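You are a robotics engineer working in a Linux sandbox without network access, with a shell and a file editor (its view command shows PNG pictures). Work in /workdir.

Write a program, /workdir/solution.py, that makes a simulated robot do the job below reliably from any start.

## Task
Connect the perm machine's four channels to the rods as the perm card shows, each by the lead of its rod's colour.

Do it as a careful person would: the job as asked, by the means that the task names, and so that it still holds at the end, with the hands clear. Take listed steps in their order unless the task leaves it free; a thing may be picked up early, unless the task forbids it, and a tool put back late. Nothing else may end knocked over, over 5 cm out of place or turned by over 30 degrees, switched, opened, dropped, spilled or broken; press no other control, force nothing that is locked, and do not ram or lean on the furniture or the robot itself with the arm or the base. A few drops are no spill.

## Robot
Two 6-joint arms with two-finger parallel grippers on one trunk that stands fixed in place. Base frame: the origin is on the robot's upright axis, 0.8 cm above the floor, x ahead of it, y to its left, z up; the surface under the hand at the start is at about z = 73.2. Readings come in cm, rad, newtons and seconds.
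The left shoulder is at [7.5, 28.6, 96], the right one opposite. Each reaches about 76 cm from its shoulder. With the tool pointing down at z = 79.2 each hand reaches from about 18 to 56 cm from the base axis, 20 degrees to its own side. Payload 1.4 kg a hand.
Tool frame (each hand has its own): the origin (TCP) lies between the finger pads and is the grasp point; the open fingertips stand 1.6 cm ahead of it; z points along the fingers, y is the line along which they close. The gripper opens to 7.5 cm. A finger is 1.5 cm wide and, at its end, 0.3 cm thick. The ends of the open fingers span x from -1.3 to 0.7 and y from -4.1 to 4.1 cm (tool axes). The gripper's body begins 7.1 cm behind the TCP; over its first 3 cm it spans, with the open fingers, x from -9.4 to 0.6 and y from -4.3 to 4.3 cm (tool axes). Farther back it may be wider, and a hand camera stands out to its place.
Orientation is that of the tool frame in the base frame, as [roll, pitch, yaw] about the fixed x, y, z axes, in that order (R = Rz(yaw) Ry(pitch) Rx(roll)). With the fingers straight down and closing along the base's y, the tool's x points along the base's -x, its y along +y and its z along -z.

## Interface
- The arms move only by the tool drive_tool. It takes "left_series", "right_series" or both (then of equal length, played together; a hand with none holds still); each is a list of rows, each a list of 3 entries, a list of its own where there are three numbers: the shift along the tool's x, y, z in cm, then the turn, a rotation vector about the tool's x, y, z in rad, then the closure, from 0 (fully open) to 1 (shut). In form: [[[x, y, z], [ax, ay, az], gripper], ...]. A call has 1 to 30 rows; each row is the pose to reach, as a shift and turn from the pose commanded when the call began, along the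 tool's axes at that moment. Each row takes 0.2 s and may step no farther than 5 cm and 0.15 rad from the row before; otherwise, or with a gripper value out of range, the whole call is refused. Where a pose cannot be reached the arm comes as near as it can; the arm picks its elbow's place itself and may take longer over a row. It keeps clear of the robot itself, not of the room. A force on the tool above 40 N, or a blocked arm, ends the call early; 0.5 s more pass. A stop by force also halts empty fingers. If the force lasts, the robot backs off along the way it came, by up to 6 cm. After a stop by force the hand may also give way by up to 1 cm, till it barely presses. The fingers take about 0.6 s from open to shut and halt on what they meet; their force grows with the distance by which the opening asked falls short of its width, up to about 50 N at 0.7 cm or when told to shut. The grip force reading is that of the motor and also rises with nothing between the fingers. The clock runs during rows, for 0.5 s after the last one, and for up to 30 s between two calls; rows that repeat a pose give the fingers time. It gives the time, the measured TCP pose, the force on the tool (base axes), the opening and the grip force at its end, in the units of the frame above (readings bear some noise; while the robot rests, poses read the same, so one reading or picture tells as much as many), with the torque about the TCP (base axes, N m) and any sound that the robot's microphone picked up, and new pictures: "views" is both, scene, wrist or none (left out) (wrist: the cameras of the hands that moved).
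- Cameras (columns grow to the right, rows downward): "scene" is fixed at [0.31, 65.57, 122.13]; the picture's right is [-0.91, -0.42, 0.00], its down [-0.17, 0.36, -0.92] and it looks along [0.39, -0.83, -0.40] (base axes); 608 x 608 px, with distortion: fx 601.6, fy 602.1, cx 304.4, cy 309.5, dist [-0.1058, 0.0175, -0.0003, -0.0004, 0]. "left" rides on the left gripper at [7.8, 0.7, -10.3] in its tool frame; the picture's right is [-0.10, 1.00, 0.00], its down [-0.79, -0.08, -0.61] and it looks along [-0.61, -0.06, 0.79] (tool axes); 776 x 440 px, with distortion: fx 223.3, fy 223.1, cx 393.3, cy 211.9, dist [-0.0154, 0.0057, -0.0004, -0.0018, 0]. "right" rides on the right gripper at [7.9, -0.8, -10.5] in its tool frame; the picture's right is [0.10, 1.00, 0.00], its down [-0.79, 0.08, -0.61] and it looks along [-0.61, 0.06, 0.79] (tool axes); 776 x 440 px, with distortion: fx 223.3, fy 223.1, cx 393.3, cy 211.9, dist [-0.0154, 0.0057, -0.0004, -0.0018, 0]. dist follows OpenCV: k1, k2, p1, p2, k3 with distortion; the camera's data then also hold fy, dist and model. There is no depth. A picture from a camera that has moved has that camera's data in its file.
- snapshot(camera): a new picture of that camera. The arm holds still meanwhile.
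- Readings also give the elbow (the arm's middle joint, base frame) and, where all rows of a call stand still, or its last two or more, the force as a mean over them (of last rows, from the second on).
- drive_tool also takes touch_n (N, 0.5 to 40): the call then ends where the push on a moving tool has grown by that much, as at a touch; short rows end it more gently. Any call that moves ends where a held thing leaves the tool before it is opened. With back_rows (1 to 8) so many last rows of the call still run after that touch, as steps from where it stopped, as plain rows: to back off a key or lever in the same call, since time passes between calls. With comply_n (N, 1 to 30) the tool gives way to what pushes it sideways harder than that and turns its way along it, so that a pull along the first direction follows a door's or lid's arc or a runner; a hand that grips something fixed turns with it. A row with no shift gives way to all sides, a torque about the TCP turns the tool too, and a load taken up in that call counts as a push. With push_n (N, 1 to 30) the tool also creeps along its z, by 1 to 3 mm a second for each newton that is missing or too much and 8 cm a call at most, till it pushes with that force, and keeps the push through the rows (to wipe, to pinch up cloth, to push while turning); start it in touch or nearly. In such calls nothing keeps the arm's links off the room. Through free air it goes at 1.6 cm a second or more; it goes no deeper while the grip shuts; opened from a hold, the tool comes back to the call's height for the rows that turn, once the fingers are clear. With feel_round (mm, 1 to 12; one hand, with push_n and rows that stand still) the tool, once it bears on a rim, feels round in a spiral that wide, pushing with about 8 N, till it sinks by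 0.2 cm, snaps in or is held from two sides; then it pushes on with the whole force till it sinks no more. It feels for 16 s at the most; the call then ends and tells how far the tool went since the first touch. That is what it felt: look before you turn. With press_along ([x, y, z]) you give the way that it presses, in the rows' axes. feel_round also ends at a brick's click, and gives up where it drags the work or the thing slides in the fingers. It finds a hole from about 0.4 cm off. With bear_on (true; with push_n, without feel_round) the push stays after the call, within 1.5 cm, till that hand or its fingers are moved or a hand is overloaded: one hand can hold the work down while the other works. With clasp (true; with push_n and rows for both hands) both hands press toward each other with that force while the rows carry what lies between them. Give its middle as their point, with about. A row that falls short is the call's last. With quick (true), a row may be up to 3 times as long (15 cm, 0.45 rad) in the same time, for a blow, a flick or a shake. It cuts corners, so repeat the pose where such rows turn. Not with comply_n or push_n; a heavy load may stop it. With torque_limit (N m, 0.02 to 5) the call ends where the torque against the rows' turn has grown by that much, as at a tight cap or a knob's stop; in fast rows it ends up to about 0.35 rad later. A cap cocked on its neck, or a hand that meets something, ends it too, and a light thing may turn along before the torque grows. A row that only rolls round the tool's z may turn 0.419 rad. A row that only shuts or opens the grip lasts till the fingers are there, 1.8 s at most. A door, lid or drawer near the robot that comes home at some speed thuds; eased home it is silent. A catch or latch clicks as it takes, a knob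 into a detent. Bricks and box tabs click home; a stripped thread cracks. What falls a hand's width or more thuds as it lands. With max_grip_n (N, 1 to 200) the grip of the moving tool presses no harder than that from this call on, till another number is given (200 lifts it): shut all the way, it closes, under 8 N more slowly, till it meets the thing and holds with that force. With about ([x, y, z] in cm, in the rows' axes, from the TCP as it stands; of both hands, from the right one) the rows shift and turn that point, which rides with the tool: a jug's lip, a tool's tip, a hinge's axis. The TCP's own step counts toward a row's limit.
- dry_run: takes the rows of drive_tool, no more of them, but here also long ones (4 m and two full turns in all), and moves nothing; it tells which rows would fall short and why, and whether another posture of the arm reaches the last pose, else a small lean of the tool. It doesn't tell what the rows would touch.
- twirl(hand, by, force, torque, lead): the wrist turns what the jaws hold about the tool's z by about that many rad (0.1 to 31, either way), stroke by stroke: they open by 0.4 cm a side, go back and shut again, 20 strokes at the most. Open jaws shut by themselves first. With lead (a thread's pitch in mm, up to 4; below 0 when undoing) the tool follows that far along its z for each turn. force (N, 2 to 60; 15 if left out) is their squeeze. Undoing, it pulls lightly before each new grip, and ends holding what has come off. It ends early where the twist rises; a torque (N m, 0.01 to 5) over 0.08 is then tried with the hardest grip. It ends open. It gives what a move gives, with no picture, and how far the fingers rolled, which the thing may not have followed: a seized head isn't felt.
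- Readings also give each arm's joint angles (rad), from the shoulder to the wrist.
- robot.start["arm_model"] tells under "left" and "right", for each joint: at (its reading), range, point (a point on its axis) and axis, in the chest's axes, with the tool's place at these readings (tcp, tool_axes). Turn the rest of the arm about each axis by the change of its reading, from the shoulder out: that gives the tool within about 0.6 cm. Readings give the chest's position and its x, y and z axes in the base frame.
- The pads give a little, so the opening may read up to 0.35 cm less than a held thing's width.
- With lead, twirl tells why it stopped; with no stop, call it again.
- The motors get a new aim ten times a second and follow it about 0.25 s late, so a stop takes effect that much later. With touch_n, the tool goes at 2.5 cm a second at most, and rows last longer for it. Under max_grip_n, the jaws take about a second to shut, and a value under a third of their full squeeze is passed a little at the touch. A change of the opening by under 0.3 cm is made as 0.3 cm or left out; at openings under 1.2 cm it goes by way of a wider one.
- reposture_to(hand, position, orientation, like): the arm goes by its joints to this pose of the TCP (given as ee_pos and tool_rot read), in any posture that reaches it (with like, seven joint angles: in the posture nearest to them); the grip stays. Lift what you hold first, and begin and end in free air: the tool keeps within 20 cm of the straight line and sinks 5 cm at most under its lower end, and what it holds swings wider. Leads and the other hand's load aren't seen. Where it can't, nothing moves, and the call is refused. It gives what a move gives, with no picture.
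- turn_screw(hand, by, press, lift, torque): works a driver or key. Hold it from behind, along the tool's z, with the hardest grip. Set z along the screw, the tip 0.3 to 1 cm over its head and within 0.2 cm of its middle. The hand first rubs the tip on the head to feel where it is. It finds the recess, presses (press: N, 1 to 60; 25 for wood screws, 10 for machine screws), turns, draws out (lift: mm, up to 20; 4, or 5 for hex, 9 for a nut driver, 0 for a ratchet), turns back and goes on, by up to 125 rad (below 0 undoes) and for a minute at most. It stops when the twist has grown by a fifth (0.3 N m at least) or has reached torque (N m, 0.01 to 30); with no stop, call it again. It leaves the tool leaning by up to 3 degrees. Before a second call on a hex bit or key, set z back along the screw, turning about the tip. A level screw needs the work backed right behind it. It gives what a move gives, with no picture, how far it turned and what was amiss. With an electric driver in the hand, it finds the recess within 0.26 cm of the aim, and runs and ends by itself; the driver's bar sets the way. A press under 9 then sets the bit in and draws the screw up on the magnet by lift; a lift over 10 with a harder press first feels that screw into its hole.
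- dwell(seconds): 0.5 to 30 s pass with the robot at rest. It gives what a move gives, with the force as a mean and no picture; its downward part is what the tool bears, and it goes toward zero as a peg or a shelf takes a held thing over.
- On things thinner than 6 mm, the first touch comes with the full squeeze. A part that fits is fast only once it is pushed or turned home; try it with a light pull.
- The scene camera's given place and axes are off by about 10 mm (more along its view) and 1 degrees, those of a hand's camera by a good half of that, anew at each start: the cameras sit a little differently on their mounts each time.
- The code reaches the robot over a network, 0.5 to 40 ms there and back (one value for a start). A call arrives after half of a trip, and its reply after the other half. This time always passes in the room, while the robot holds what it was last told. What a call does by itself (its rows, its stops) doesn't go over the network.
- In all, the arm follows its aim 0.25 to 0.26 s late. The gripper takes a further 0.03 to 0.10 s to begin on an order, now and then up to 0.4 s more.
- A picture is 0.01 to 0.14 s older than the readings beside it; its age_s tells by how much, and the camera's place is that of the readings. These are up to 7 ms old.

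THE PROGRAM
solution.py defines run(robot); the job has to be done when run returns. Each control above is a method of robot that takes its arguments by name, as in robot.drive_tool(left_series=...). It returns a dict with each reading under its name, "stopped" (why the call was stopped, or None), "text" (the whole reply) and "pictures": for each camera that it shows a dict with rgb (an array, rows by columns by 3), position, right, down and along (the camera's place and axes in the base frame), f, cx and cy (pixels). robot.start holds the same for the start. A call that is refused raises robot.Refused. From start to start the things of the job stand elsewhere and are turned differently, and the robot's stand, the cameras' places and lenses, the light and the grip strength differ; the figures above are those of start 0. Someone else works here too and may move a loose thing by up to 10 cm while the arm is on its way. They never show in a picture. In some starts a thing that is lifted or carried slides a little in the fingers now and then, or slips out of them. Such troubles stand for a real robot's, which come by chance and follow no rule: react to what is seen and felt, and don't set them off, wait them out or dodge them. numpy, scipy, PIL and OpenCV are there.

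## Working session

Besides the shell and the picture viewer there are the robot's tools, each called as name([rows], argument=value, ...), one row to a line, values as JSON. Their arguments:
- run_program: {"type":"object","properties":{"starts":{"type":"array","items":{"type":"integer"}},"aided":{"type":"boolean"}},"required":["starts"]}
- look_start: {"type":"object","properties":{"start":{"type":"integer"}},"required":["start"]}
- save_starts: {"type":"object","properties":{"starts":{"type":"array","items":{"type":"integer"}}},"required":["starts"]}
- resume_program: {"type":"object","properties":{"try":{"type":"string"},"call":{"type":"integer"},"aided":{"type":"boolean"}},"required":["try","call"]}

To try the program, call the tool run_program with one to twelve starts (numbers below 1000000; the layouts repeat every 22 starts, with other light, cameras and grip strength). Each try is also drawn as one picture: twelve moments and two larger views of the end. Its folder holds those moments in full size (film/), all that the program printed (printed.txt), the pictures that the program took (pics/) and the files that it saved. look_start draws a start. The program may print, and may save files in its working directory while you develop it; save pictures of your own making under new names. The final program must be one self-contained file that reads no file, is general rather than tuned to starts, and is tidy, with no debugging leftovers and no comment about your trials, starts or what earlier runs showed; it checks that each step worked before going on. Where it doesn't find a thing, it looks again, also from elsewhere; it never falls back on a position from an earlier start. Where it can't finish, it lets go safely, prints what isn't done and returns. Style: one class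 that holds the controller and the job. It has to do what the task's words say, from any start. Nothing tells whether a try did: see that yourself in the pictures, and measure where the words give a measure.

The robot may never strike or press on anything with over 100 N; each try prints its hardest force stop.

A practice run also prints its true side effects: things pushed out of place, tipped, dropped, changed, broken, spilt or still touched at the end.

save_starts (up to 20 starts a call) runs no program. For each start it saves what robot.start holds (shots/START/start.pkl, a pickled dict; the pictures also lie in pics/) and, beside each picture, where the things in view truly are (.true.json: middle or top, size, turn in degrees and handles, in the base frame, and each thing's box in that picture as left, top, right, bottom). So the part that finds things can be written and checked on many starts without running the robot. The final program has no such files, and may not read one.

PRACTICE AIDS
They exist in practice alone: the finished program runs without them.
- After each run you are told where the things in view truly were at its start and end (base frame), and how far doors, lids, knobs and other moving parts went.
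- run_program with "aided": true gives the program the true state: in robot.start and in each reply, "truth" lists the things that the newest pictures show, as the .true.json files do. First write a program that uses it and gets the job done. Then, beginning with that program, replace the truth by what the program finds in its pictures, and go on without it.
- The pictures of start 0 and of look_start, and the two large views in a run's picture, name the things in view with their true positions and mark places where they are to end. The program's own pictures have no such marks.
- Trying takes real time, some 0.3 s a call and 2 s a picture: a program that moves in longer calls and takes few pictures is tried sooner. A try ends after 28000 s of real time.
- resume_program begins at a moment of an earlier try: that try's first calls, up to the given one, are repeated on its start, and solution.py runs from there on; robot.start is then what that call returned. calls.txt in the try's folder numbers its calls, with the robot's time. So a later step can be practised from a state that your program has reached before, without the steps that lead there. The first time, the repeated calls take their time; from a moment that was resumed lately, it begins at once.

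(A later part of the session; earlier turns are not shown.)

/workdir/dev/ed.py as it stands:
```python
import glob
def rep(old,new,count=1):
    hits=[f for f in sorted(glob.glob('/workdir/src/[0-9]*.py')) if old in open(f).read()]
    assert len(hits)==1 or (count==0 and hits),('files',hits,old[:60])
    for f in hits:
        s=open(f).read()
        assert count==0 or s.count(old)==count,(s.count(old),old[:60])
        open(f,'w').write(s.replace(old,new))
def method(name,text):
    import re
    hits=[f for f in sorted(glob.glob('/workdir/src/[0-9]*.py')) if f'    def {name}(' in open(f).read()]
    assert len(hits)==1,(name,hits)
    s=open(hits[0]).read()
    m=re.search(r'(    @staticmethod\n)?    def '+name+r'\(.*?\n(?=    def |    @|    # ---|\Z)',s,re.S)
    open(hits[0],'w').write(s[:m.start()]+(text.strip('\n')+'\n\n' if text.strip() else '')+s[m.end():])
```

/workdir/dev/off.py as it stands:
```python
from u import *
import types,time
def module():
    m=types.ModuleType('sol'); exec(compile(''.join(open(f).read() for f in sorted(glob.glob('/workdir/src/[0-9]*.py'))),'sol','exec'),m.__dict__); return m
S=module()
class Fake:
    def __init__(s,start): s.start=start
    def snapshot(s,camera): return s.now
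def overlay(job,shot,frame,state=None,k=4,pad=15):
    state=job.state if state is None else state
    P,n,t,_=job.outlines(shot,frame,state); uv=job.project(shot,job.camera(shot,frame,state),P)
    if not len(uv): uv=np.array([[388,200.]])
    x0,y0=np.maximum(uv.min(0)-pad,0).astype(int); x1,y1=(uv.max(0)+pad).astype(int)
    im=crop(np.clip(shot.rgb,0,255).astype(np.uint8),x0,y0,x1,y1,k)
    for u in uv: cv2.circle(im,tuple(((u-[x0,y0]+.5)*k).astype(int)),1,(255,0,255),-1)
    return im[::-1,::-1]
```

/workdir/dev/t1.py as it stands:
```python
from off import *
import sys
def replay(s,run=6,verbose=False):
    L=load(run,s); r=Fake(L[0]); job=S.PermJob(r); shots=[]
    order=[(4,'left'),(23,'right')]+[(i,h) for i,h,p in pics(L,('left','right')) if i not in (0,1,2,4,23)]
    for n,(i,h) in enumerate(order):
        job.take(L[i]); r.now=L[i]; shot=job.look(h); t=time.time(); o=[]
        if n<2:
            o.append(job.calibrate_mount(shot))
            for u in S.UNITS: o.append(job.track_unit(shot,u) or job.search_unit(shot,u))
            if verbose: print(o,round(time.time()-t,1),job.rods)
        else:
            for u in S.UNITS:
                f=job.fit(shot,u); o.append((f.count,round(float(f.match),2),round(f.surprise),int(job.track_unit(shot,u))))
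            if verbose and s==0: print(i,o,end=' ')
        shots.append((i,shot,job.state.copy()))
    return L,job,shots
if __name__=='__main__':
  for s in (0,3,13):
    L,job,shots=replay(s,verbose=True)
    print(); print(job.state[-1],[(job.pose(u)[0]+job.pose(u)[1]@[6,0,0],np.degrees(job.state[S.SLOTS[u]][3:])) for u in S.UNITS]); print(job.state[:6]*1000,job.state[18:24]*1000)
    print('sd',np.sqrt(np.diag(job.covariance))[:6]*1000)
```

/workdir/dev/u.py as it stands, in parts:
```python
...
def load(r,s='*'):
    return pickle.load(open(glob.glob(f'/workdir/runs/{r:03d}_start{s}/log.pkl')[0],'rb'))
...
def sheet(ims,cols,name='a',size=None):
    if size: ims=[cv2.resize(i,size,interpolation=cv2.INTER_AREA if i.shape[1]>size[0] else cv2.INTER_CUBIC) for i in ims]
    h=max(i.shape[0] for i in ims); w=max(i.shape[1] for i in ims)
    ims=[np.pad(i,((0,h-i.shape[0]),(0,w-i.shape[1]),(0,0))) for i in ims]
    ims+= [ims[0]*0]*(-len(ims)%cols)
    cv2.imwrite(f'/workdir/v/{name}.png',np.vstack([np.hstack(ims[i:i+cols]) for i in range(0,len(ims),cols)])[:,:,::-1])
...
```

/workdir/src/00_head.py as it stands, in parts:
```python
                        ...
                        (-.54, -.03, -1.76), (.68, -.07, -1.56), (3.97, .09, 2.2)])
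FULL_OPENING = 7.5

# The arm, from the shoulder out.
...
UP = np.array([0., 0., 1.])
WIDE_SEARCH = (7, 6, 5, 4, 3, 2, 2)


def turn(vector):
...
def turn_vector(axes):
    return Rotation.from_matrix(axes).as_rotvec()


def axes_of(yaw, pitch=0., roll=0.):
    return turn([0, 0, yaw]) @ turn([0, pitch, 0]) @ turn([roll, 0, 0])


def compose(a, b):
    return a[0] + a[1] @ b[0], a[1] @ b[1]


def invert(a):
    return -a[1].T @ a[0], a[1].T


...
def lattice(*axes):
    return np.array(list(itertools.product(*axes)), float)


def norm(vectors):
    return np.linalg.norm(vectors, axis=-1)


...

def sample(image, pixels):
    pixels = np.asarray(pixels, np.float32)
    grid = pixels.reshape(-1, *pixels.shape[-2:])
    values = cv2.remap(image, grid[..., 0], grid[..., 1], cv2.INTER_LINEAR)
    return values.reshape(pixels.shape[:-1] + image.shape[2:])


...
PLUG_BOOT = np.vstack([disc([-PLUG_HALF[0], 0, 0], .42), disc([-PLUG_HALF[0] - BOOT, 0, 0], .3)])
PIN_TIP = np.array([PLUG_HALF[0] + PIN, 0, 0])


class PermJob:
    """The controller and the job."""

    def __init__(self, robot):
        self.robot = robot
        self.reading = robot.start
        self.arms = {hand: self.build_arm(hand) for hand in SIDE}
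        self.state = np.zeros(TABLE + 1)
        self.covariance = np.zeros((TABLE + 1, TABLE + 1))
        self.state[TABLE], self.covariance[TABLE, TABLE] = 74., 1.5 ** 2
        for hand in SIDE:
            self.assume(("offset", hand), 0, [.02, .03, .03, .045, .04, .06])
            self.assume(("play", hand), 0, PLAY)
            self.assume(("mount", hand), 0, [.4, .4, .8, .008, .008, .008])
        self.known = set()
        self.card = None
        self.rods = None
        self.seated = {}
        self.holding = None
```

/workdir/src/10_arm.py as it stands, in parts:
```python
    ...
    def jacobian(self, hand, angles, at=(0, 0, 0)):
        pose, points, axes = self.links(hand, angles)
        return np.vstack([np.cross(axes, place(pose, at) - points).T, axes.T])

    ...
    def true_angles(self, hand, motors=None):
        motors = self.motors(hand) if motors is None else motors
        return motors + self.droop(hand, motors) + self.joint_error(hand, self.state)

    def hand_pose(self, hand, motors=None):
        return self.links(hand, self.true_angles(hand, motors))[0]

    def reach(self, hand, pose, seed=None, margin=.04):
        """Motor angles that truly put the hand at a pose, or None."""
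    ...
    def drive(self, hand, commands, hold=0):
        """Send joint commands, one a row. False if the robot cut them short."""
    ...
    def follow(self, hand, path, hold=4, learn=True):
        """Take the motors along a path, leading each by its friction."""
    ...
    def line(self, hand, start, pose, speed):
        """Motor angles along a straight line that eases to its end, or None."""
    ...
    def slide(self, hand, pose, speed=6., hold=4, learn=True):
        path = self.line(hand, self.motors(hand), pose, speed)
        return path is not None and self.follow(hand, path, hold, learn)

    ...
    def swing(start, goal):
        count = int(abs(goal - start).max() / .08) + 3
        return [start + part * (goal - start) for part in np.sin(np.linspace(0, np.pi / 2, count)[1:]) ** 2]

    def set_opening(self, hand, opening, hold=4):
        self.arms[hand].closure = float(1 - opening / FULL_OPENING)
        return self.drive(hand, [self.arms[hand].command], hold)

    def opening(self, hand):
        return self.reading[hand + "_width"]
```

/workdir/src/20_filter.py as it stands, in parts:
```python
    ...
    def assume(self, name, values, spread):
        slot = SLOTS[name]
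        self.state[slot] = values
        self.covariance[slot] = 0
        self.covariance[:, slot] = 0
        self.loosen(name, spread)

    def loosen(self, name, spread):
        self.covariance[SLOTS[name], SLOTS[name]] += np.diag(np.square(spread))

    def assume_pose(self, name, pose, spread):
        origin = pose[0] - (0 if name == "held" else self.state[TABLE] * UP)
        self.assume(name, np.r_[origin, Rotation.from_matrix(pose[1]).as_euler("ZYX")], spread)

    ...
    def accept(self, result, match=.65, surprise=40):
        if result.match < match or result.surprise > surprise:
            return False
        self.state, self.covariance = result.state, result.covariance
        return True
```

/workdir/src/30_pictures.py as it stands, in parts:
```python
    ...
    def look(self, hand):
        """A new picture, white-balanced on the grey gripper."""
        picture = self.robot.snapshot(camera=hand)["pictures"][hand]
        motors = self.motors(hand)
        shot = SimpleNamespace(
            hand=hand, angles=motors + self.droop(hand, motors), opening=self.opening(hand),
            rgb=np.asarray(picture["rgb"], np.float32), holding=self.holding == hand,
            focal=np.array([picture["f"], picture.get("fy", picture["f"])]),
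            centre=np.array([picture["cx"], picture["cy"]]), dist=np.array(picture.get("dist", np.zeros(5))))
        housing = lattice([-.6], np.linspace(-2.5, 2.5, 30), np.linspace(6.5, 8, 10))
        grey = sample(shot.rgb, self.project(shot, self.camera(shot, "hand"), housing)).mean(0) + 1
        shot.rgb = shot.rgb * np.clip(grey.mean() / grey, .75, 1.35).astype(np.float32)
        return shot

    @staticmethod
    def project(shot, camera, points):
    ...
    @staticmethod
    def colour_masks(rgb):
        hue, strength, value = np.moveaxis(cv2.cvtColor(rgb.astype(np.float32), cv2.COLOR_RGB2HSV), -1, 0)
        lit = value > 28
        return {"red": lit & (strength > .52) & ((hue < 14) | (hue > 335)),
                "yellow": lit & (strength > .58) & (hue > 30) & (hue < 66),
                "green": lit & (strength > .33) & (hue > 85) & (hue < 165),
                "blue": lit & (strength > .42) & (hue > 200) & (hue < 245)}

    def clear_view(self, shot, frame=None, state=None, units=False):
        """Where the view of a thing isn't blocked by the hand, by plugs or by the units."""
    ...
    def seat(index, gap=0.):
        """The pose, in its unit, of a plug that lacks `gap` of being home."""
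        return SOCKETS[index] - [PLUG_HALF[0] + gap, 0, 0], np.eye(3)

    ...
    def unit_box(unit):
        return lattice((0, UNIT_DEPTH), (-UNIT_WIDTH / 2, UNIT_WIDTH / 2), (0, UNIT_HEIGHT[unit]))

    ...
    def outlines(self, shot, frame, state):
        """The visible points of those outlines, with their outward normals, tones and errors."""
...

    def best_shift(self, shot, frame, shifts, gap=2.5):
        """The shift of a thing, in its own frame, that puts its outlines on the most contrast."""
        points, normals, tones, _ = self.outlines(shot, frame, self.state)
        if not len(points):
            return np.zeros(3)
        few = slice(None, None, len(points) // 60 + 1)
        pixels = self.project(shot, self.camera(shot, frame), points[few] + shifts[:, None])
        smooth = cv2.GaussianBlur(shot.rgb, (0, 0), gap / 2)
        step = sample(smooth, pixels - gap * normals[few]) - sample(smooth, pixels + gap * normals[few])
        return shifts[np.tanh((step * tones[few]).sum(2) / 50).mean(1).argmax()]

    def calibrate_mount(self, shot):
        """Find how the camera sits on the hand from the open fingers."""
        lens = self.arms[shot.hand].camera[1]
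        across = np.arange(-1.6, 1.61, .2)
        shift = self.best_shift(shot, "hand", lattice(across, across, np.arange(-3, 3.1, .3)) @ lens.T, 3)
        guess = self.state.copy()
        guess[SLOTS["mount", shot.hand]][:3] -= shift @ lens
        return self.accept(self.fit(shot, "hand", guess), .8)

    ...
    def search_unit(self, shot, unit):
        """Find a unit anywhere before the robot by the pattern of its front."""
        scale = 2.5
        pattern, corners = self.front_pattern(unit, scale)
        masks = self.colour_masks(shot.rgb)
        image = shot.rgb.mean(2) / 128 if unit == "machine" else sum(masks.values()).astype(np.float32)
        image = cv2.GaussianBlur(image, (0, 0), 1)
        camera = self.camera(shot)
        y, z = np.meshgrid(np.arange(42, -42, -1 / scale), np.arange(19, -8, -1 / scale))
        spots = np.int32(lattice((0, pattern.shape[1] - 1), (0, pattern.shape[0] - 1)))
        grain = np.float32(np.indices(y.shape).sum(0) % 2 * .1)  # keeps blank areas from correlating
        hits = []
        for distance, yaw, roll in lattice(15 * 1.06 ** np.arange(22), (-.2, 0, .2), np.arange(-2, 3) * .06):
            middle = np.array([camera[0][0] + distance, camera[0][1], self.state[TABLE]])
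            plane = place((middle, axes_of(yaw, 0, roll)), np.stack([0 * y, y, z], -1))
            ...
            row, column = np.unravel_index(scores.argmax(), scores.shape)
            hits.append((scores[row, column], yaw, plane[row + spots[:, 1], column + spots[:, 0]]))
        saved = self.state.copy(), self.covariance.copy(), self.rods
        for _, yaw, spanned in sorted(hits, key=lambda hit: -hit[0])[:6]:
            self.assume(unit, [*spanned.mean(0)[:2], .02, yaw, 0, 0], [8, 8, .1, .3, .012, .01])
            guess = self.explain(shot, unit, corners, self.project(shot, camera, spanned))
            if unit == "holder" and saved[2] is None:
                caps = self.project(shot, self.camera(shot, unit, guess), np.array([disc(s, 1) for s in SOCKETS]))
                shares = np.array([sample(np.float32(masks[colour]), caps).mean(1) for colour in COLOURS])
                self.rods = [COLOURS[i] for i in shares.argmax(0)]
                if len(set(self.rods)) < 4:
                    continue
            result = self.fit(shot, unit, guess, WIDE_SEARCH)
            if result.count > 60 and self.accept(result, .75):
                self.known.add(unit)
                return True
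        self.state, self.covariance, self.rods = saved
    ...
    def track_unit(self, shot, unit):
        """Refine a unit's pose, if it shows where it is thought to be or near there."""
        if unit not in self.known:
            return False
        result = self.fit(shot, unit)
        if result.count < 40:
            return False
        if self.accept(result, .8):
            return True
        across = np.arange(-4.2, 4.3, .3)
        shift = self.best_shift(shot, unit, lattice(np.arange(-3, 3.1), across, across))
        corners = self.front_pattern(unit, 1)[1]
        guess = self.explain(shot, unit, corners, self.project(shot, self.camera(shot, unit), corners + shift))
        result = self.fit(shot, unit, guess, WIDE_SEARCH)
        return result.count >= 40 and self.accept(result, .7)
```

```bash
cd /workdir/dev && python - <<'E'
from ed import *
rep('''FULL_OPENING = 7.5
''','''FINGER = np.array([(x, y, z) for x, thick, z in [
    (-.6, .3, -1.75), (.7, .3, -1.56), (-.63, .7, 1), (-.63, 1.5, 3), (-.65, 2.3, 5.4), (1.9, .6, -.4),
    (3.2, .9, .9), (5.2, 1.5, 2.3), (7.3, 2, 3.6), (9.4, 2.3, 4.8)] for y in (0, thick)])
HOUSING = np.array([(x, side * y, z) for side in (1, -1) for x, y, z in [
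    (0, 4.5, 7), (4.5, 4.5, 7), (9.4, 4.5, 7), (9.4, 0, 7), (0, 4.5, 10), (9.4, 4.5, 10),
    (-9.3, 2.2, 9), (-6.5, 2.2, 11), (-10.5, 2.2, 11.5), (1, 3, 15), (9, 5, 13), (11, 5, 18), (2, 4, 24)]])
FULL_OPENING = 7.5
''')
rep('''        self.holding = None
''','''        self.holding = None
        self.colour = None
        self.loose = []
''')
rep('''def sample(image''','''def box_distance(points, low, high):
    beyond = np.maximum(low - points, points - high)
    return norm(np.maximum(beyond, 0)) + np.minimum(beyond.max(-1), 0)


def shifted(pose, shift):
    return pose[0] + shift, pose[1]


def sample(image''')
rep('''class PermJob:''','''class Trouble(Exception):
    """A step didn't work."""


class PermJob:''')
method('best_shift','''
    def best_shift(self, shot, frame, shifts, gap=2.5):
        """The shift of a thing, in its own frame, that puts its outlines on the most contrast, and its score."""
        points, normals, tones, _ = self.outlines(shot, frame, self.state)
        if len(points) < 8:
            return np.zeros(3), 0.
        few = slice(None, None, len(points) // 60 + 1)
        pixels = self.project(shot, self.camera(shot, frame), points[few] + shifts[:, None])
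        step = sample(shot.smooth, pixels - gap * normals[few]) - sample(shot.smooth, pixels + gap * normals[few])
        scores = np.tanh((step * tones[few]).sum(2) / 50).mean(1)
        return shifts[scores.argmax()], scores.max()
''')
rep('np.arange(-3, 3.1, .3)) @ lens.T, 3)','np.arange(-3, 3.1, .3)) @ lens.T, 3)[0]')
rep('lattice(np.arange(-3, 3.1), across, across))','lattice(np.arange(-3, 3.1), across, across))[0]')
rep('''.75, 1.35).astype(np.float32)
''','''.75, 1.35).astype(np.float32)
        shot.smooth = cv2.GaussianBlur(shot.rgb, (0, 0), 1.2)
        shot.masks = self.colour_masks(cv2.GaussianBlur(shot.rgb, (0, 0), .6))
''')
rep('''        masks = self.colour_masks(shot.rgb)
        image = shot.rgb.mean(2) / 128 if unit == "machine" else sum(masks.values()).astype(np.float32)
''','''        image = shot.rgb.mean(2) / 128 if unit == "machine" else sum(shot.masks.values())
''')
rep("sample(np.float32(masks[colour]), caps)","sample(shot.masks[colour], caps)")
method('colour_masks','''
    @staticmethod
    def colour_masks(rgb):
        hue, strength, value = np.moveaxis(cv2.cvtColor(rgb, cv2.COLOR_RGB2HSV), -1, 0)
        masks = {"red": (strength > .52) & ((hue < 14) | (hue > 335)),
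                 "yellow": (strength > .58) & (hue > 30) & (hue < 66),
                 "green": (strength > .33) & (hue > 85) & (hue < 165),
                 "blue": (strength > .42) & (hue > 200) & (hue < 245)}
        return {colour: np.float32(mask & (value > 28)) for colour, mask in masks.items()}
''')
E
cat > ../src/40_leads.py <<'E'
    def read_card(self, shot):
        """The colours of the card's four lines from the top, if they all show."""
        if "holder" not in self.known:
            return None
        y, z = np.meshgrid(np.arange(32, -32, -.2), np.arange(30, -4, -.2))
        pixels = self.project(shot, self.camera(shot, "holder"), np.stack([22 + .45 * z, y, z], -1))
        clear = sample(self.clear_view(shot, units=True), pixels)
        marks = []
        for colour in COLOURS:
            inked = np.uint8(sample(shot.masks[colour], pixels) * clear > .4)
            _, _, sizes, middles = cv2.connectedComponentsWithStats(cv2.dilate(inked, np.ones((3, 31), np.uint8)))
            marks.append([middle for size, middle in zip(sizes[1:], middles[1:]) if 55 < size[2] < 110 and size[3] < 30])
        for choice in itertools.product(*marks):
            order = np.argsort([middle[1] for middle in choice])
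            steps = np.diff(np.array(choice)[order], axis=0)
            if steps[:, 1].min() > 12 and norm(steps - steps.mean(0)).max() < .3 * steps[:, 1].mean():
                return [COLOURS[i] for i in order]
        return None

    # ------------------------------------------------------------------ leads

    def spot_plugs(self, shot, colours=COLOURS):
        """The plugs that a shot shows lying on the table."""
        camera = self.camera(shot)
        points = TABLE_GRID + (self.state[TABLE] + PLUG_HALF[2]) * UP
        pixels = self.project(shot, camera, points)
        depth = (points - camera[0]) @ camera[1][:, 2]
        steep = (camera[0] - points)[..., 2] > .25 * norm(camera[0] - points)
        scale = sample(self.clear_view(shot, units=True), pixels) * steep * np.maximum(depth, 0) / shot.focal[0]
        plugs = []
        for self.colour in colours:
            inside = cv2.distanceTransform(np.uint8(shot.masks[self.colour]), cv2.DIST_L2, 5)
            thickness = np.maximum(sample(inside, pixels) - .4, 0) * scale
            labels, count = ndimage.label(thickness > .42)
            for label in range(1, min(count, 12) + 1):
                if .5 < thickness[labels == label].max() < 1.9:
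                    plugs.append(self.measure_plug(shot, points[labels == label].mean(0)))
        return [plug for plug in plugs if plug]

    def measure_plug(self, shot, middle):
        """The pose of the plug whose body shows about here, or None if it isn't one."""
        guesses, near = [], np.arange(-.6, .61, .2)
        for yaw in np.arange(12) * np.pi / 12:
            self.assume_pose("plug", (middle, axes_of(yaw)), LYING_SPREAD)
            shift, score = self.best_shift(shot, "plug", lattice(near, near, [0]), 2)
            guesses.append((score, yaw, middle + axes_of(yaw) @ shift))
        score, yaw, middle = max(guesses, key=lambda guess: guess[0])
        if score < .25:
            return None
        ends = [self.cord_end(shot, (middle, axes_of(yaw + half))) for half in (0, np.pi)]
        self.assume_pose("plug", (middle, axes_of(yaw + np.pi * np.argmax(ends))), LYING_SPREAD)
        result = self.fit(shot, "plug", radii=(3, 3, 2, 2))
        if result.match < .7 or result.surprise > 25:
            return None
        pose = self.pose("plug", result.state)
        pixels = self.project(shot, self.camera(shot, "plug", result.state), np.outer(np.linspace(-3, 3, 9), [1, 0, 0]))
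        if sample(self.clear_view(shot), pixels).min() < .5:
            return None
        return SimpleNamespace(colour=self.colour, pose=pose, sure=abs(ends[0] - ends[1]),
                               quality=result.match / norm(self.camera(shot)[0] - pose[0]))

    def cord_end(self, shot, pose):
        """How much the back of a plug in this pose looks like a dark boot with a cord."""
        camera = compose(invert(pose), self.camera(shot))
        boot = self.project(shot, camera, lattice((-1.9, -2.1, -2.3), (-.15, 0, .15), [.1]))
        body = self.project(shot, camera, lattice((-.8, 0, .8), [0], [0]))
        dark = 1 - sample(shot.rgb, boot).max(1).mean() / (sample(shot.rgb, body).max(1).mean() + 1)
        cord = self.project(shot, camera, lattice((-2.8, -3.2, -3.6), np.linspace(-.4, .4, 7), [-.1]))
        return np.clip(dark, -.2, .6) * 2 + sample(shot.masks[self.colour], cord).reshape(3, -1).max(1).mean()

E
python - <<'E'
from ed import *
rep('''WIDE_SEARCH = (7, 6, 5, 4, 3, 2, 2)
''','''WIDE_SEARCH = (7, 6, 5, 4, 3, 2, 2)
LYING_SPREAD = (1., 1., .15, .3, .06, .1)
''')
rep('''PIN_TIP = np.array([PLUG_HALF[0] + PIN, 0, 0])
''','''PIN_TIP = np.array([PLUG_HALF[0] + PIN, 0, 0])
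CELL = .2
TABLE_GRID = np.stack(np.meshgrid(np.arange(14, 80, CELL), np.arange(-64, 64, CELL), 0), -1)[:, :, 0]
''')
E
cat > t9.py <<'E'
from t1 import *
for s in (0,3,13):
    L,job,shots=replay(s)
    T={}
    for o in L:
        for t in o.get('truth',[]):
            if 'plug' in t['name']: T[(t['name'],round(t['centre'][1]/20))]=t
    print(sorted((t['name'][0],t['centre'][:2],t['yaw']+90) for t in T.values()))
    for i,shot,st in shots:
        if i not in (4,5,7,8,13,15,16,23,26,27,32,34,35): continue
        job.state=st.copy(); t=time.time(); c=job.read_card(shot)
        P=job.spot_plugs(shot)
        print(i,c and ''.join(x[0] for x in c),' '.join(f"{p.colour[0]}({p.pose[0][0]:.1f},{p.pose[0][1]:.1f},{np.degrees(np.arctan2(p.pose[1][1,0],p.pose[1][0,0])):.0f};{p.sure:.1f})" for p in P),round(time.time()-t,1))
E
python t9.py
```

```text
[('b', [30.8, 19.6], -83.0), ('b', [36.6, -26.6], -83.0), ('g', [37.8, 14.3], -83.0), ('g', [43.4, -32.0], -83.0), ('r', [28.3, 5.0], -81.0), ('r', [35.2, -41.0], -81.0), ('y', [38.6, 1.2], -73.0), ('y', [52.3, -43.3], -73.0)]
4 None r(29.0,3.8,93;2.0) g(40.4,-33.7,-88;2.6) g(39.5,12.1,91;2.2) b(34.1,-27.6,-88;2.2) b(33.0,18.1,91;1.9) y(47.9,-45.5,-79;1.6) y(38.9,-0.9,102;2.0) 0.5
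23 None g(43.4,-32.5,-85;1.8) g(39.2,13.3,96;2.3) b(36.8,-27.1,-84;1.3) y(51.9,-43.9,-72;1.0) y(39.6,0.2,105;1.7) 0.5
5 bgyr g(38.0,13.2,96;2.0) b(30.9,18.5,97;1.9) y(38.6,0.2,107;1.5) 0.2
7 bgyr  0.1
8 None g(37.5,13.0,97;2.1) y(38.2,0.0,108;1.8) 0.2
13 bgyr r(27.9,3.9,98;1.7) g(42.7,-32.6,-83;2.5) g(37.4,13.0,96;1.9) b(35.9,-27.3,-84;2.0) b(30.5,18.4,97;1.8) y(51.3,-43.7,-73;1.8) y(38.2,0.0,108;1.8) 0.4
15 None r(27.8,3.9,98;1.3) g(37.4,13.1,96;2.0) y(38.1,0.0,107;1.4) 0.3
16 bgyr r(27.7,4.0,99;2.0) g(37.3,13.0,97;2.2) b(30.3,18.6,97;2.2) y(38.0,0.0,107;1.5) 0.3
26 None y(52.4,-43.3,-72;2.0) 0.1
27 None g(43.4,-32.1,-82;2.2) y(52.2,-43.1,-71;1.2) 0.2
32 None r(35.5,-41.1,-81;2.0) r(28.2,4.3,99;1.8) g(43.5,-32.0,-82;1.9) g(37.7,13.5,98;1.6) b(36.7,-26.8,-83;1.1) y(52.3,-43.1,-72;0.7) y(38.6,0.6,109;1.9) 0.4
34 None r(28.3,4.4,99;2.3) g(43.6,-32.0,-83;2.1) b(36.7,-26.7,-83;1.5) y(52.4,-43.2,-72;1.6) y(38.6,0.5,108;1.9) 0.4
35 None r(35.6,-41.0,-81;2.4) g(43.6,-31.8,-83;2.3) b(36.8,-26.7,-82;1.9) 0.3
[('b', [30.5, 33.0], -84.0), ('b', [35.5, -12.7], 266.0), ('g', [42.2, 25.2], -85.0), ('g', [46.4, -21.2], -85.0), ('r', [33.2, -28.1], -88.0), ('r', [33.9, 17.6], -70.0), ('y', [35.4, 24.3], -85.0), ('y', [39.3, -22.1], -85.0)]
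4 None g(44.8,-21.4,-84;1.7) g(41.0,24.7,94;1.9) b(34.0,-12.7,-94;1.9) y(37.8,-22.2,-85;2.2) 0.4
23 None g(46.7,-20.4,-81;1.8) g(40.9,25.4,97;2.3) b(35.5,-12.2,-92;1.8) y(39.7,-21.5,-83;1.1) 0.4
5 None g(46.6,-20.6,-82;2.1) g(41.2,25.6,96;2.1) 0.2
7 None  0.0
8 None  0.2
13 None r(32.7,18.1,112;1.6) g(46.1,-20.1,-82;2.0) g(40.8,25.8,96;2.0) b(35.0,-11.8,-92;1.9) y(39.1,-21.2,-84;2.0) y(34.0,24.9,96;1.5) 0.4
15 None g(40.8,25.9,96;1.8) b(35.1,-12.1,-91;2.1) 0.2
16 None r(32.6,18.2,112;1.8) g(40.8,25.9,95;2.1) b(28.8,33.8,96;2.3) y(34.0,25.0,95;2.1) 0.3
26 None  0.1
27 None g(46.4,-19.4,-83;2.0) 0.1
32 None r(33.8,-26.7,-86;1.8) r(32.6,18.7,112;1.9) g(46.5,-19.3,-82;1.9) g(40.6,26.5,96;2.3) b(35.4,-11.2,-91;1.8) y(39.6,-20.4,-83;1.1) y(33.8,25.4,97;2.2) 0.4
34 None r(32.6,18.8,110;2.4) g(46.6,-19.3,-84;1.6) b(35.4,-11.2,-90;1.6) y(39.6,-20.4,-83;1.3) 0.3
35 None r(33.8,-26.6,-86;2.6) g(46.6,-19.2,-81;2.1) b(35.4,-11.1,-91;1.6) y(39.6,-20.4,-83;1.7) 0.2
[('b', [39.8, -35.0], 261.0), ('b', [46.8, 11.0], 261.0), ('g', [45.9, -40.3], 262.0), ('g', [52.4, 5.8], 262.0), ('r', [33.8, -35.6], 262.0), ('r', [40.5, 10.5], 262.0), ('y', [49.2, -6.3], -80.0), ('y', [56.6, -52.3], -80.0)]
4 None g(45.3,-40.0,-99;2.3) g(52.7,5.6,80;2.1) b(47.2,10.9,79;1.6) y(55.5,-51.5,-81;1.7) y(49.2,-6.6,101;1.7) 0.3
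23 None g(46.9,-39.3,-97;2.1) g(52.6,6.6,81;2.5) b(40.7,-34.2,-98;1.4) y(57.5,-50.8,-75;0.7) y(49.6,-5.8,102;1.6) 0.3
5 None g(52.5,6.6,81;2.6) b(46.6,11.7,82;1.8) y(57.2,-50.0,-80;2.2) y(57.2,-50.0,-80;1.6) y(49.3,-5.8,102;2.0) 0.3
7 None  0.0
8 None g(52.4,6.3,83;1.6) y(49.3,-6.0,101;1.9) 0.1
13 None g(46.5,-39.5,-96;2.3) g(52.1,6.3,82;2.0) b(40.3,-34.5,-97;1.8) b(46.5,11.6,80;1.7) y(57.1,-50.8,-81;0.5) y(49.2,-5.8,103;1.9) 0.4
15 None g(52.2,6.4,84;1.1) b(40.1,-34.9,-81;1.1) y(49.1,-5.8,101;1.1) 0.3
16 None r(40.2,11.0,83;2.3) g(52.1,6.2,81;2.4) b(46.5,11.6,80;2.1) y(49.0,-5.8,102;1.7) 0.3
26 None y(57.5,-50.9,-78;2.2) 0.1
27 None g(46.7,-39.3,-96;2.2) y(57.2,-50.8,-76;0.8) 0.3
32 None r(34.7,-34.8,-97;1.6) g(46.8,-39.3,-97;1.9) g(52.3,6.5,80;2.5) b(40.6,-34.2,-97;1.7) b(46.7,11.9,80;2.1) y(57.5,-50.8,-78;0.8) y(49.3,-5.6,105;1.6) 0.4
34 None r(40.4,11.5,83;1.9) g(46.8,-39.2,-99;1.1) b(40.6,-34.0,-98;1.2) y(57.5,-50.9,-78;1.7) y(49.4,-5.6,99;1.7) 0.4
35 None r(34.7,-35.0,-97;1.7) g(46.9,-39.2,-96;2.3) b(40.7,-34.2,-96;1.8) 0.3
```

```bash
cd /workdir/dev && cat > t10.py <<'E'
from t1 import *
ims=[]
for s in (0,3,13):
    L,job,shots=replay(s)
    for i,shot,st in shots:
        if i not in (5,7,16,26,34,35): continue
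        job.state=st.copy()
        y, z = np.meshgrid(np.arange(32, -32, -.2), np.arange(30, -4, -.2))
        px = job.project(shot, job.camera(shot, "holder"), np.stack([22 + .45 * z, y, z], -1))
        im=S.sample(shot.rgb,px)*(.5+.5*S.sample(job.clear_view(shot,units=True),px))[...,None]
        m=S.sample(sum(shot.masks.values()),px)>.4
        im2=im.copy(); im2[m]=(255,0,255)
        ims.append(lab(np.clip(np.vstack([im,im2]),0,255).astype(np.uint8),i))
sheet(ims,6)
E
python t10.py
```

```text
(no output)
```

View /workdir/v/a.png

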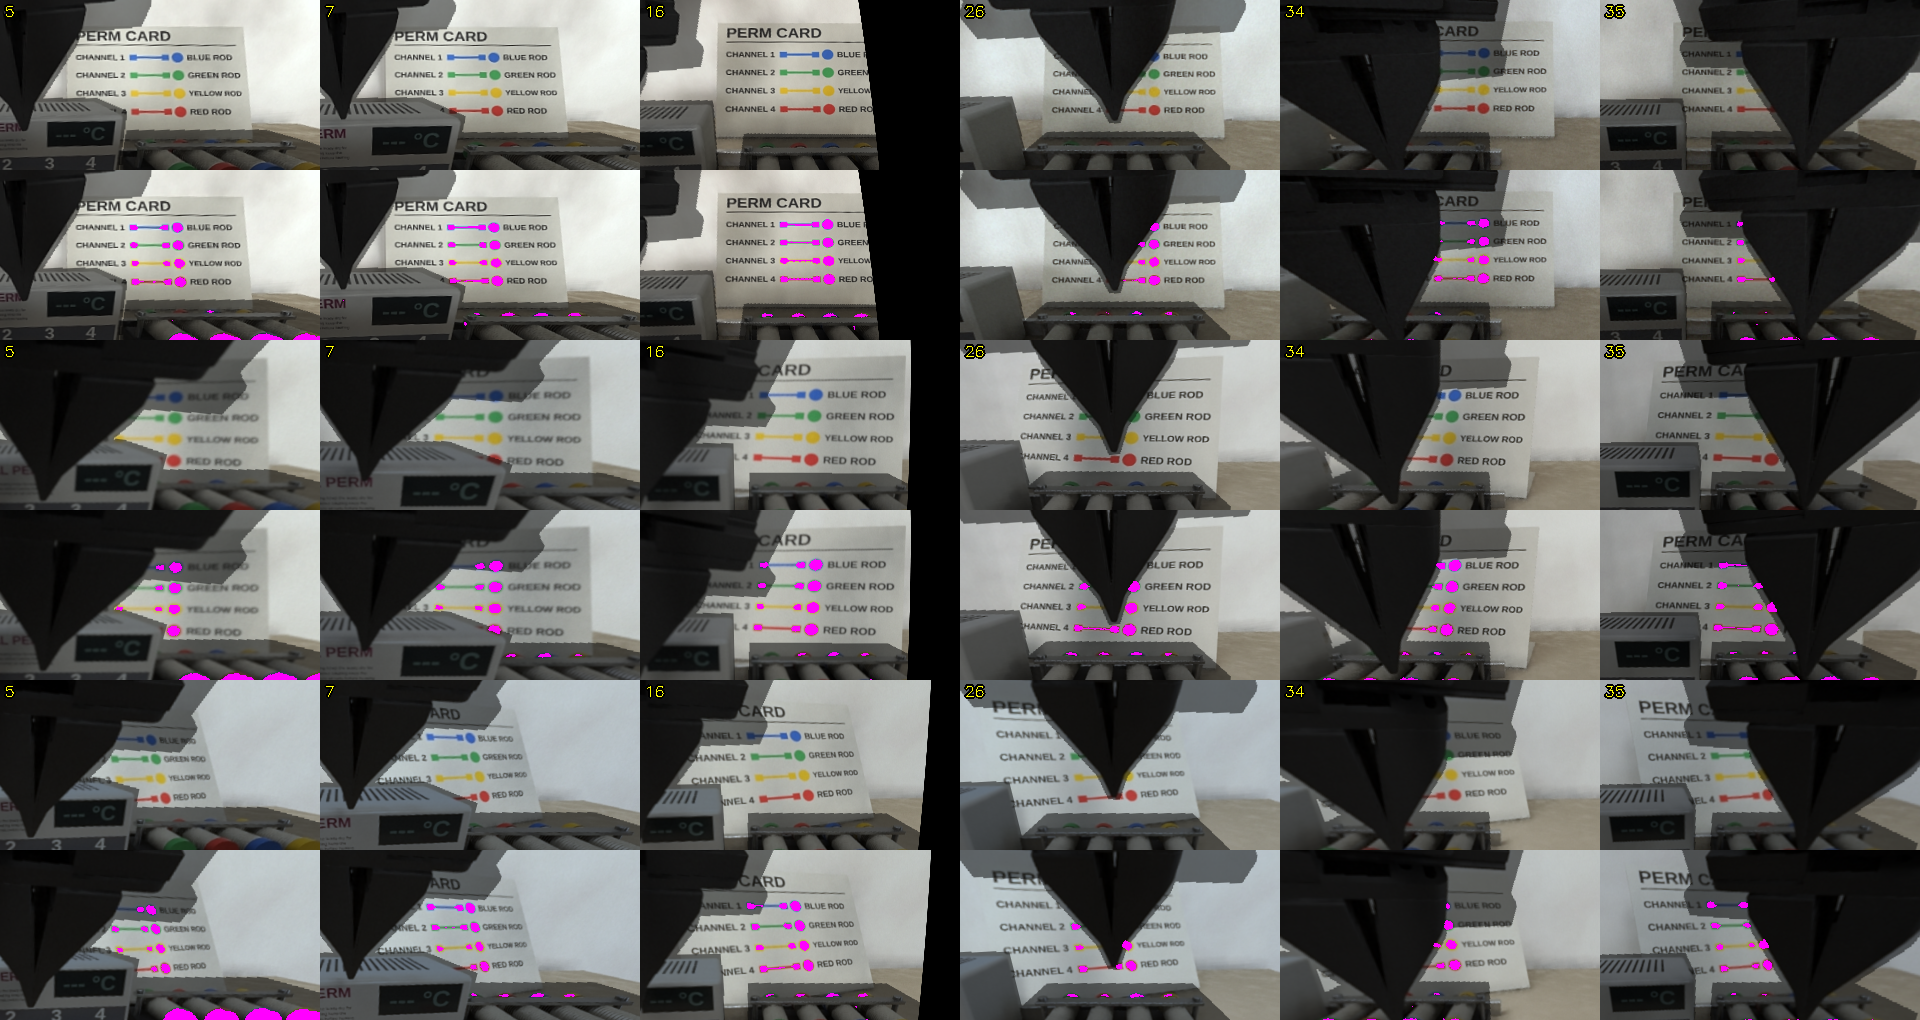

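```bash
cd /workdir/dev && python - <<'E'
from ed import *
rep('''            _, _, sizes, middles = cv2.connectedComponentsWithStats(cv2.dilate(inked, np.ones((3, 31), np.uint8)))
            marks.append([middle for size, middle in zip(sizes[1:], middles[1:]) if 55 < size[2] < 110 and size[3] < 30])
''','''            _, _, sizes, middles = cv2.connectedComponentsWithStats(cv2.erode(inked, np.ones((5, 5), np.uint8)))
            marks.append(middles[1:][np.argsort(-sizes[1:, 4])[:4]])
''')
rep('''            if steps[:, 1].min() > 12 and norm(steps - steps.mean(0)).max() < .3 * steps[:, 1].mean():
''','''            across, down = steps.mean(0)
            if 12 < down < 32 and abs(across) < .6 * down and norm(steps - steps.mean(0)).max() < .25 * down:
''')
rep('''The colours of the card's four lines from the top''','''The colours of the dots in the card's four lines, from the top''')
E
python t9.py | cut -c1-12 | tr '\n' ' '; cat reach.py; cat ../src/40_leads.py | head -24
```

```text
[('b', [30.8 4 bgyr r(29. 23 None g(43 5 bgyr g(38. 7 bgyr  0.1 8 bgyr g(37. 13 bgyr r(27 15 None r(27 16 bgyr r(27 26 None y(52 27 None g(43 32 None r(35 34 None r(28 35 None r(35 [('b', [30.5 4 None g(44. 23 None g(46 5 None g(46. 7 None  0.0 8 None  0.2 13 None r(32 15 None g(40 16 bgyr r(32 26 None  0.1 27 None g(46 32 None r(33 34 bgyr r(32 35 None r(33 [('b', [39.8 4 None g(45. 23 None g(46 5 None g(52. 7 bgyr  0.0 8 None g(52. 13 None g(46 15 None g(52 16 bgyr r(40 26 None y(57 27 None g(46 32 None r(34 34 None r(40 35 None r(34 from vis import *
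exec(open('base.py').read())
st=load(6,0)[0]; ch=Chain(st,'left')
for hd,tl,z in ((90,45,75.5),(65,45,75.5),(115,45,75.5),(0,45,78.5),(90,0,75.5),(-90,0,75.5),(-90,45,75.5)):
    print('heading',hd,'tilt',tl,' y=55..-25')
    for x in range(68,20,-7):
        row=[]
        for y in range(55,-26,-8):
            az=np.arctan2(y-30,x-6); 
            q,e=ch.ik(np.array([x,y,z]),tool_axes(np.radians(hd),np.radians(tl)),np.clip([-az,.6,1.8,.6,1.57,(np.radians(hd)-az)],ch.range[:,0],ch.range[:,1]))
            m=np.minimum(q-ch.range[:,0],ch.range[:,1]-q)
            row.append('  --  ' if e>.05 else f'{m.min():.2f}/{m.argmin()+1}')
        print(x,*row)
    def read_card(self, shot):
        """The colours of the dots in the card's four lines, from the top, if they all show."""
        if "holder" not in self.known:
            return None
        y, z = np.meshgrid(np.arange(32, -32, -.2), np.arange(30, -4, -.2))
        pixels = self.project(shot, self.camera(shot, "holder"), np.stack([22 + .45 * z, y, z], -1))
        clear = sample(self.clear_view(shot, units=True), pixels)
        marks = []
        for colour in COLOURS:
            inked = np.uint8(sample(shot.masks[colour], pixels) * clear > .4)
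            _, _, sizes, middles = cv2.connectedComponentsWithStats(cv2.erode(inked, np.ones((5, 5), np.uint8)))
            marks.append(middles[1:][np.argsort(-sizes[1:, 4])[:4]])
        for choice in itertools.product(*marks):
            order = np.argsort([middle[1] for middle in choice])
            steps = np.diff(np.array(choice)[order], axis=0)
            across, down = steps.mean(0)
            if 12 < down < 32 and abs(across) < .6 * down and norm(steps - steps.mean(0)).max() < .25 * down:
                return [COLOURS[i] for i in order]
        return None

    # ------------------------------------------------------------------ leads

    def spot_plugs(self, shot, colours=COLOURS):
        """The plugs that a shot shows lying on the table."""
```

```bash
cd /workdir/dev && cat > ../src/15_travel.py <<'E'
    def hand_points(self, opening, loaded=False):
        finger = FINGER + [0, opening / 2, 0]
        plug = place(self.pose("held"), lattice((-2.5, 0, PIN_TIP[0]), (-.6, .6), (-.6, .6)))
        return np.vstack([finger, finger * [1, -1, 1], HOUSING] + [plug] * loaded)

    def clearance(self, points):
        """How far points stay from the units, the seated plugs, the card and the robot's trunk."""
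        gaps = [box_distance(points, np.array([-20, -36, 0]), np.array([14, 36, 93])).min()]
        for unit in self.known:
            boxes = [self.unit_box(unit)[[0, -1]]]
            boxes += [SOCKETS[index] + [(-4.5, -.7, -4), (0, .7, .7)] for name, index in self.seated if name == unit]
            if unit == "holder":
                boxes.append(np.array([(15, -26, 0), (45, 26, 28)]))
            local = place(invert(self.pose(unit)), points)
            gaps += [box_distance(local, *box).min() for box in boxes]
        return min(gaps)

    def route(self, hand, start, goal, height=0.):
        """A way between two postures that keeps clear of things, or None."""
        points = self.hand_points(self.opening(hand), self.holding == hand)
        ends = [self.hand_pose(hand, motors) for motors in (start, goal)]
        for lift, back in ((0, 0), (8, 0), (8, 5), (12, 0), (12, 8), (17, 0), (17, 8), (22, 3)):
            legs = []
            for motors, pose in zip((start, goal), ends):
                rise = max(0, self.state[TABLE] + max(lift, height) - pose[0][2])
                shift = np.array([-np.clip(pose[0][0] - 34, 0, back), 0, rise])
                legs.append(self.line(hand, motors, shifted(pose, shift), 10) if norm(shift) > .5 else [motors])
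            if None in legs:
                continue
            path = legs[0] + self.swing(legs[0][-1], legs[1][-1]) + legs[1][-2::-1] + [goal]
            poses = [ends[0]] + [self.hand_pose(hand, motors) for motors in path]
            gaps = np.array([min(self.clearance(cloud), cloud[:, 2].min() - self.state[TABLE] - 1.5)
                             for cloud in (place(pose, points) for pose in poses)])
            places = np.array([pose[0] for pose in poses])
            wanted = np.minimum(*(gaps[end] - .3 + .2 * norm(places - places[end]) for end in (0, -1)))
            if (gaps > np.minimum(wanted, 2)).all():
                return path
        return None

    def travel(self, hand, pose, hold=4):
        """Take a hand to a pose, with the other one out of its way."""
        goal = self.reach(hand, pose)
        if goal is None:
            return False
        for other in self.at_work - {hand}:
            self.park(other)
        self.at_work.add(hand)
        path = self.route(hand, self.motors(hand), goal)
        return path is not None and self.follow(hand, path, hold)

    def park(self, hand):
        goal = self.reach(hand, (np.array([28, 50 * SIDE[hand], 99]), axes_of(0, -.15)))
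        for _ in range(3):
            path = self.route(hand, self.motors(hand), goal)
            if path is not None and self.follow(hand, path, 0):
                self.at_work.discard(hand)
                return
            self.slide(hand, shifted(self.hand_pose(hand), [-2, 0, 4]))
        raise Trouble(f"the {hand} hand can't get out of the way")

E
cat > ../src/50_survey.py <<'E'
    # ------------------------------------------------------------------ looking round

    def observe(self, hand):
        """Take a picture and bring the units' poses up to date with it."""
        shot = self.look(hand)
        shot.units = [unit for unit in UNITS if self.track_unit(shot, unit)]
        return shot

    def view(self, hand, frame, x, y, z, heading, tilt):
        """Observe from a place given in a frame, with angles in degrees; None if the hand can't get there."""
        pose = compose(frame, (np.array([x, y, z]), axes_of(*np.radians([heading, -tilt]))))
        return self.observe(hand) if self.travel(hand, pose) else None

    def survey(self):
        """Find the units, read the card, and learn each arm's errors from several views."""
        table = self.state[TABLE] * UP, np.eye(3)
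        for hand, own in zip(SIDE, UNITS):
            side, calibrated = SIDE[hand], False
            for x, y, z, tilt in ((31, 14, 17, 28), (31, 2, 17, 35), (31, 28, 17, 35), (30, 8, 22, 40)):
                shot = self.view(hand, table, x, side * y, z, 0, tilt)
                if shot:
                    calibrated = calibrated or self.calibrate_mount(shot)
                    seen = [unit for unit in UNITS if unit in shot.units or self.search_unit(shot, unit)]
                    if calibrated and own in seen:
                        break
            else:
                raise Trouble(f"the {hand} camera didn't find the {own}")
            self.arms[hand].closure = .9
            for x, y, z, heading, tilt in ((-11, 0, 15, 0, 40), (-12, 9, 12, -25, 30), (-6, 0, 8, 0, 45),
                                           (-13, -9, 14, 30, 38), (-12, -12, 10, 60, 40), (-15, -4, 14, 0, 12)):
                shot = self.view(hand, self.pose(own), x, side * y, z, side * heading, tilt)
                if shot:
                    for unit in set(UNITS) - self.known:
                        self.search_unit(shot, unit)
                    self.card = self.card or self.read_card(shot)
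        for y, heading in ((-10, -15), (8, 25), (-14, 0), (14, 15)):
            shot = not self.card and self.view("right", self.pose("holder"), -8, y, 16, heading, 50)
            if shot:
                self.card = self.read_card(shot)
        if not self.card:
            raise Trouble("the card couldn't be read")

E
python - <<'E'
from ed import *
rep('''        self.colour = None
''','''        self.at_work = set(SIDE)
        self.colour = None
''')
E
cat > wrap.py <<'E'


import pickle, copy, time, traceback
np.set_printoptions(precision=2, suppress=True, linewidth=200)


class Tap:
    def __init__(s, robot):
        s.r = robot; s.start = robot.start; s.Refused = robot.Refused; s.n = 0

    def __getattr__(s, name):
        def call(**kw):
            s.n += 1
            return getattr(s.r, name)(**kw)
        return call


class Dev(PermJob):
    def __init__(s, robot, saved=None):
        s.log = []; s.text = []; s.npic = 0
        if saved:
            s.__dict__.update(saved); s.robot = Tap(robot); s.robot.n = saved['calls']
        else:
            super().__init__(Tap(robot))
        s.mark('start')

    def frozen(s):
        d = {k: v for k, v in s.__dict__.items() if k not in ('robot', 'log', 'text', 'npic')}
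        d['reading'] = {k: v for k, v in s.reading.items() if k != 'pictures'}
        d['calls'] = s.robot.n
        return copy.deepcopy(d)

    def note(s, *a):
        s.text.append(f"[c{s.robot.n} p{s.npic - 1} {s.reading['time_s']:.0f}s] " + ' '.join(f'{x:.2f}' if isinstance(x, (float, np.floating)) else str(x) for x in a))

    def mark(s, tag):
        s.note('MARK', tag); s.log.append(('mark', s.robot.n, s.frozen()))

    def look(s, hand):
        shot = super().look(hand); s.npic += 1
        d = s.frozen(); d.pop('cords', None)
        s.log.append(('shot', s.robot.n, {k: v for k, v in shot.__dict__.items() if k not in ('rgb', 'smooth', 'masks')}, d))
        return shot

    def take(s, reply):
        super().take(reply)
        if reply.get('stopped') or 'out of reach' in reply['text']:
            s.note('STOP', reply.get('stopped'), [k for k in reply if 'reach' in k])
        extra = {k: v for k, v in reply.items() if 'sound' in k or 'hear' in k}
        if extra: s.note('SOUND', extra)
        s.log.append(('move', s.robot.n, {k: v for k, v in reply.items() if k not in ('pictures',)},
                      {h: (a.command.copy(), a.sag.copy(), a.friction.copy()) for h, a in s.arms.items()}))

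    def save(s):
        pickle.dump(s.log, open('log.pkl', 'wb')); open('notes.txt', 'w').write('\n'.join(s.text) + '\n')


def run(robot):
    job = Dev(robot, SAVED and pickle.loads(__import__('zlib').decompress(__import__('base64').b64decode(SAVED))))
    try:
        experiment(job)
    except Exception:
        job.note(traceback.format_exc()); print(traceback.format_exc()[-600:])
    finally:
        job.save()
E
cat > mk.py <<'E'
"""mk.py final | mk.py EXP [rundir call]"""
import sys,glob,pickle,zlib,base64
src=''.join(open(f).read() for f in sorted(glob.glob('/workdir/src/[0-9]*.py')))
if sys.argv[1]=='final':
    out=''.join(l for l in src.splitlines(True) if not l.rstrip().endswith('#D'))
else:
    saved=None
    if len(sys.argv)>2:
        log=pickle.load(open(f'/workdir/runs/{sys.argv[2]}/log.pkl','rb'))
        saved=base64.b64encode(zlib.compress(pickle.dumps([e for e in log if e[0]=='mark' and e[1]==int(sys.argv[3])][-1][2])))
    exp='def experiment(job):\n    job.work()\n' if sys.argv[1]=='dev' else open(f'/workdir/dev/{sys.argv[1]}.py').read()
    out=src+open('/workdir/dev/wrap.py').read()+f'\n\nSAVED={saved!r}\n'+exp
compile(out,'s','exec'); open('/workdir/solution.py','w').write(out); print(len(out.splitlines()),'lines')
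E
cat > x1.py <<'E'
def rel(job,hand,target):
    p,R=compose(invert(target),job.hand_pose(hand)); return np.r_[target[1]@p,np.degrees(target[1]@turn_vector(R))]
def pick(job,hand,colour):
    table=job.state[TABLE]*UP,np.eye(3)
    job.arms[hand].closure=.9
    shot=job.view(hand,table,33,-22,14,0,8)
    plugs=job.spot_plugs(shot,[colour]); plug=min(plugs,key=lambda p:p.pose[0][1]); job.note('plug',plug.pose[0])
    job.assume_pose('plug',plug.pose,(.4,.4,.15,.06,.06,.1))
    grip=np.array([-1.1,0,1.18]),axes_of(0,-np.pi/4)
    def goal(): return compose((job.pose('plug')[0],axes_of(job.state[SLOTS['plug']][3])),grip)
    job.arms[hand].closure=1-2.8/7.5
    for k,up in enumerate((6,2,0)):
        t=shifted(goal(),up*UP)
        ok=job.travel(hand,t) if k==0 else job.slide(hand,t,4)
        job.note('hover',up,ok,'miss',rel(job,hand,t))
        shot=job.observe(hand); f=job.fit(shot,'plug',None,WIDE_SEARCH); job.note(shot.units,f.count,f.match,f.surprise,job.accept(f),job.state[SLOTS['plug']],'miss',rel(job,hand,shifted(goal(),up*UP)))
    job.set_opening(hand,0,5); job.note('width',job.opening(hand),job.reading[hand+'_finger_force'])
    held=compose(invert(job.hand_pose(hand)),job.pose('plug')); job.note('held guess',held[0])
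    job.assume('held',[held[0][0],0,held[0][2],0,np.pi/4,0],[.3,.06,.3,.02,.08,.02]); job.holding=hand
    shot=job.observe(hand)
    job.slide(hand,shifted(job.hand_pose(hand),5*UP))
    shot=job.observe(hand); f=job.fit(shot,'held',None,WIDE_SEARCH); job.note('held',f.count,f.match,f.surprise,job.accept(f),job.state[SLOTS['held']],job.opening(hand))
def tip(job,hand,unit,i):
    P=compose(invert(job.pose(unit)),compose(job.hand_pose(hand),job.pose('held')))
    return np.r_[place(P,PIN_TIP)-SOCKETS[i],np.degrees(turn_vector(P[1]))]
def see(job,hand,unit,i,tag):
    a=tip(job,hand,unit,i); shot=job.observe(hand); job.loosen('held',[.05,.01,.05,.003,.02,.003]); f=job.fit(shot,'held'); ok=job.accept(f)
    job.note(tag,'before',a[:3],'tip',tip(job,hand,unit,i),shot.units,ok,job.state[SLOTS['held']],'F',job.reading[hand+'_force'],'unit',job.state[SLOTS[unit]][:2])
def target(job,unit,i,gap): return compose(compose(job.pose(unit),job.seat(i,gap)),invert(job.pose('held')))
def experiment(job):
    job.survey(); job.note(job.card,job.rods,job.state[:6]*1000,job.state[18:24]*1000,job.state[-1]); job.mark('surveyed')
    hand='right'
    for colour,unit,i in (('green','holder',0),('red','machine',3)):
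        pick(job,hand,colour)
        job.note(job.travel(hand,target(job,unit,i,PIN+4))); see(job,hand,unit,i,'far'); job.mark('far')
        for gap in (2,.4):
            job.slide(hand,target(job,unit,i,PIN+gap),3); see(job,hand,unit,i,gap)
        job.slide(hand,target(job,unit,i,PIN-.6),1.5,learn=False); see(job,hand,unit,i,'in')
        arm=job.arms[hand]; base=arm.command.copy()
        J=job.jacobian(hand,job.true_angles(hand),place(job.pose('held'),PIN_TIP))[:3]/100
        per=J.T@job.pose(unit)[1][:,0]/STIFFNESS
        for F in (2,4,7,10,14,18,0):
            job.drive(hand,np.linspace(arm.command,base+F*per,5)[1:],3); see(job,hand,unit,i,f'F{F}')
        job.set_opening(hand,2.8); job.holding=None; job.observe(hand)
        job.slide(hand,shifted(job.hand_pose(hand),[-1,0,4])); job.observe(hand)
        job.view(hand,job.pose(unit),-10,SOCKETS[i][1]-8,10,15,35)
E
python mk.py x1; python - <<'E'
from t1 import *
L,job,shots=replay(0)
for hand,sg in S.SIDE.items():
  for hd,tl in ((0,45),(90,45),(-90,45),(0,0),(65,45)):
    print(hand,hd,tl,[int(job.reach(hand,(np.array([40,sg*y,76.]),S.axes_of(np.radians(sg*hd),-np.radians(tl)))) is not None) for y in range(55,-26,-8)])
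job.reading=L[0]
t=time.time(); g=job.reach('right',(np.array([28,-50,99]),S.axes_of(0,-.15))); print(g,len(job.route('right',job.motors('right'),g)),time.time()-t)
E
```

```text
910 lines
left 0 45 [1, 1, 1, 1, 1, 1, 1, 1, 1, 1, 0]
left 90 45 [1, 1, 1, 1, 1, 0, 0, 0, 0, 0, 0]
left -90 45 [0, 0, 0, 0, 1, 1, 1, 1, 1, 1, 1]
left 0 0 [1, 1, 1, 1, 1, 1, 1, 1, 0, 0, 0]
left 65 45 [1, 1, 1, 1, 1, 1, 1, 0, 0, 0, 0]
right 0 45 [1, 1, 1, 1, 1, 1, 1, 1, 1, 1, 0]
right 90 45 [1, 1, 1, 1, 0, 0, 0, 0, 0, 0, 0]
right -90 45 [0, 0, 0, 1, 1, 1, 1, 1, 1, 1, 1]
right 0 0 [1, 1, 1, 1, 1, 1, 1, 1, 0, 0, 0]
right 65 45 [1, 1, 1, 1, 1, 1, 0, 0, 0, 0, 0]
[-0.7   0.11  1.64  1.28  1.43 -0.68] 14 0.010889768600463867
```

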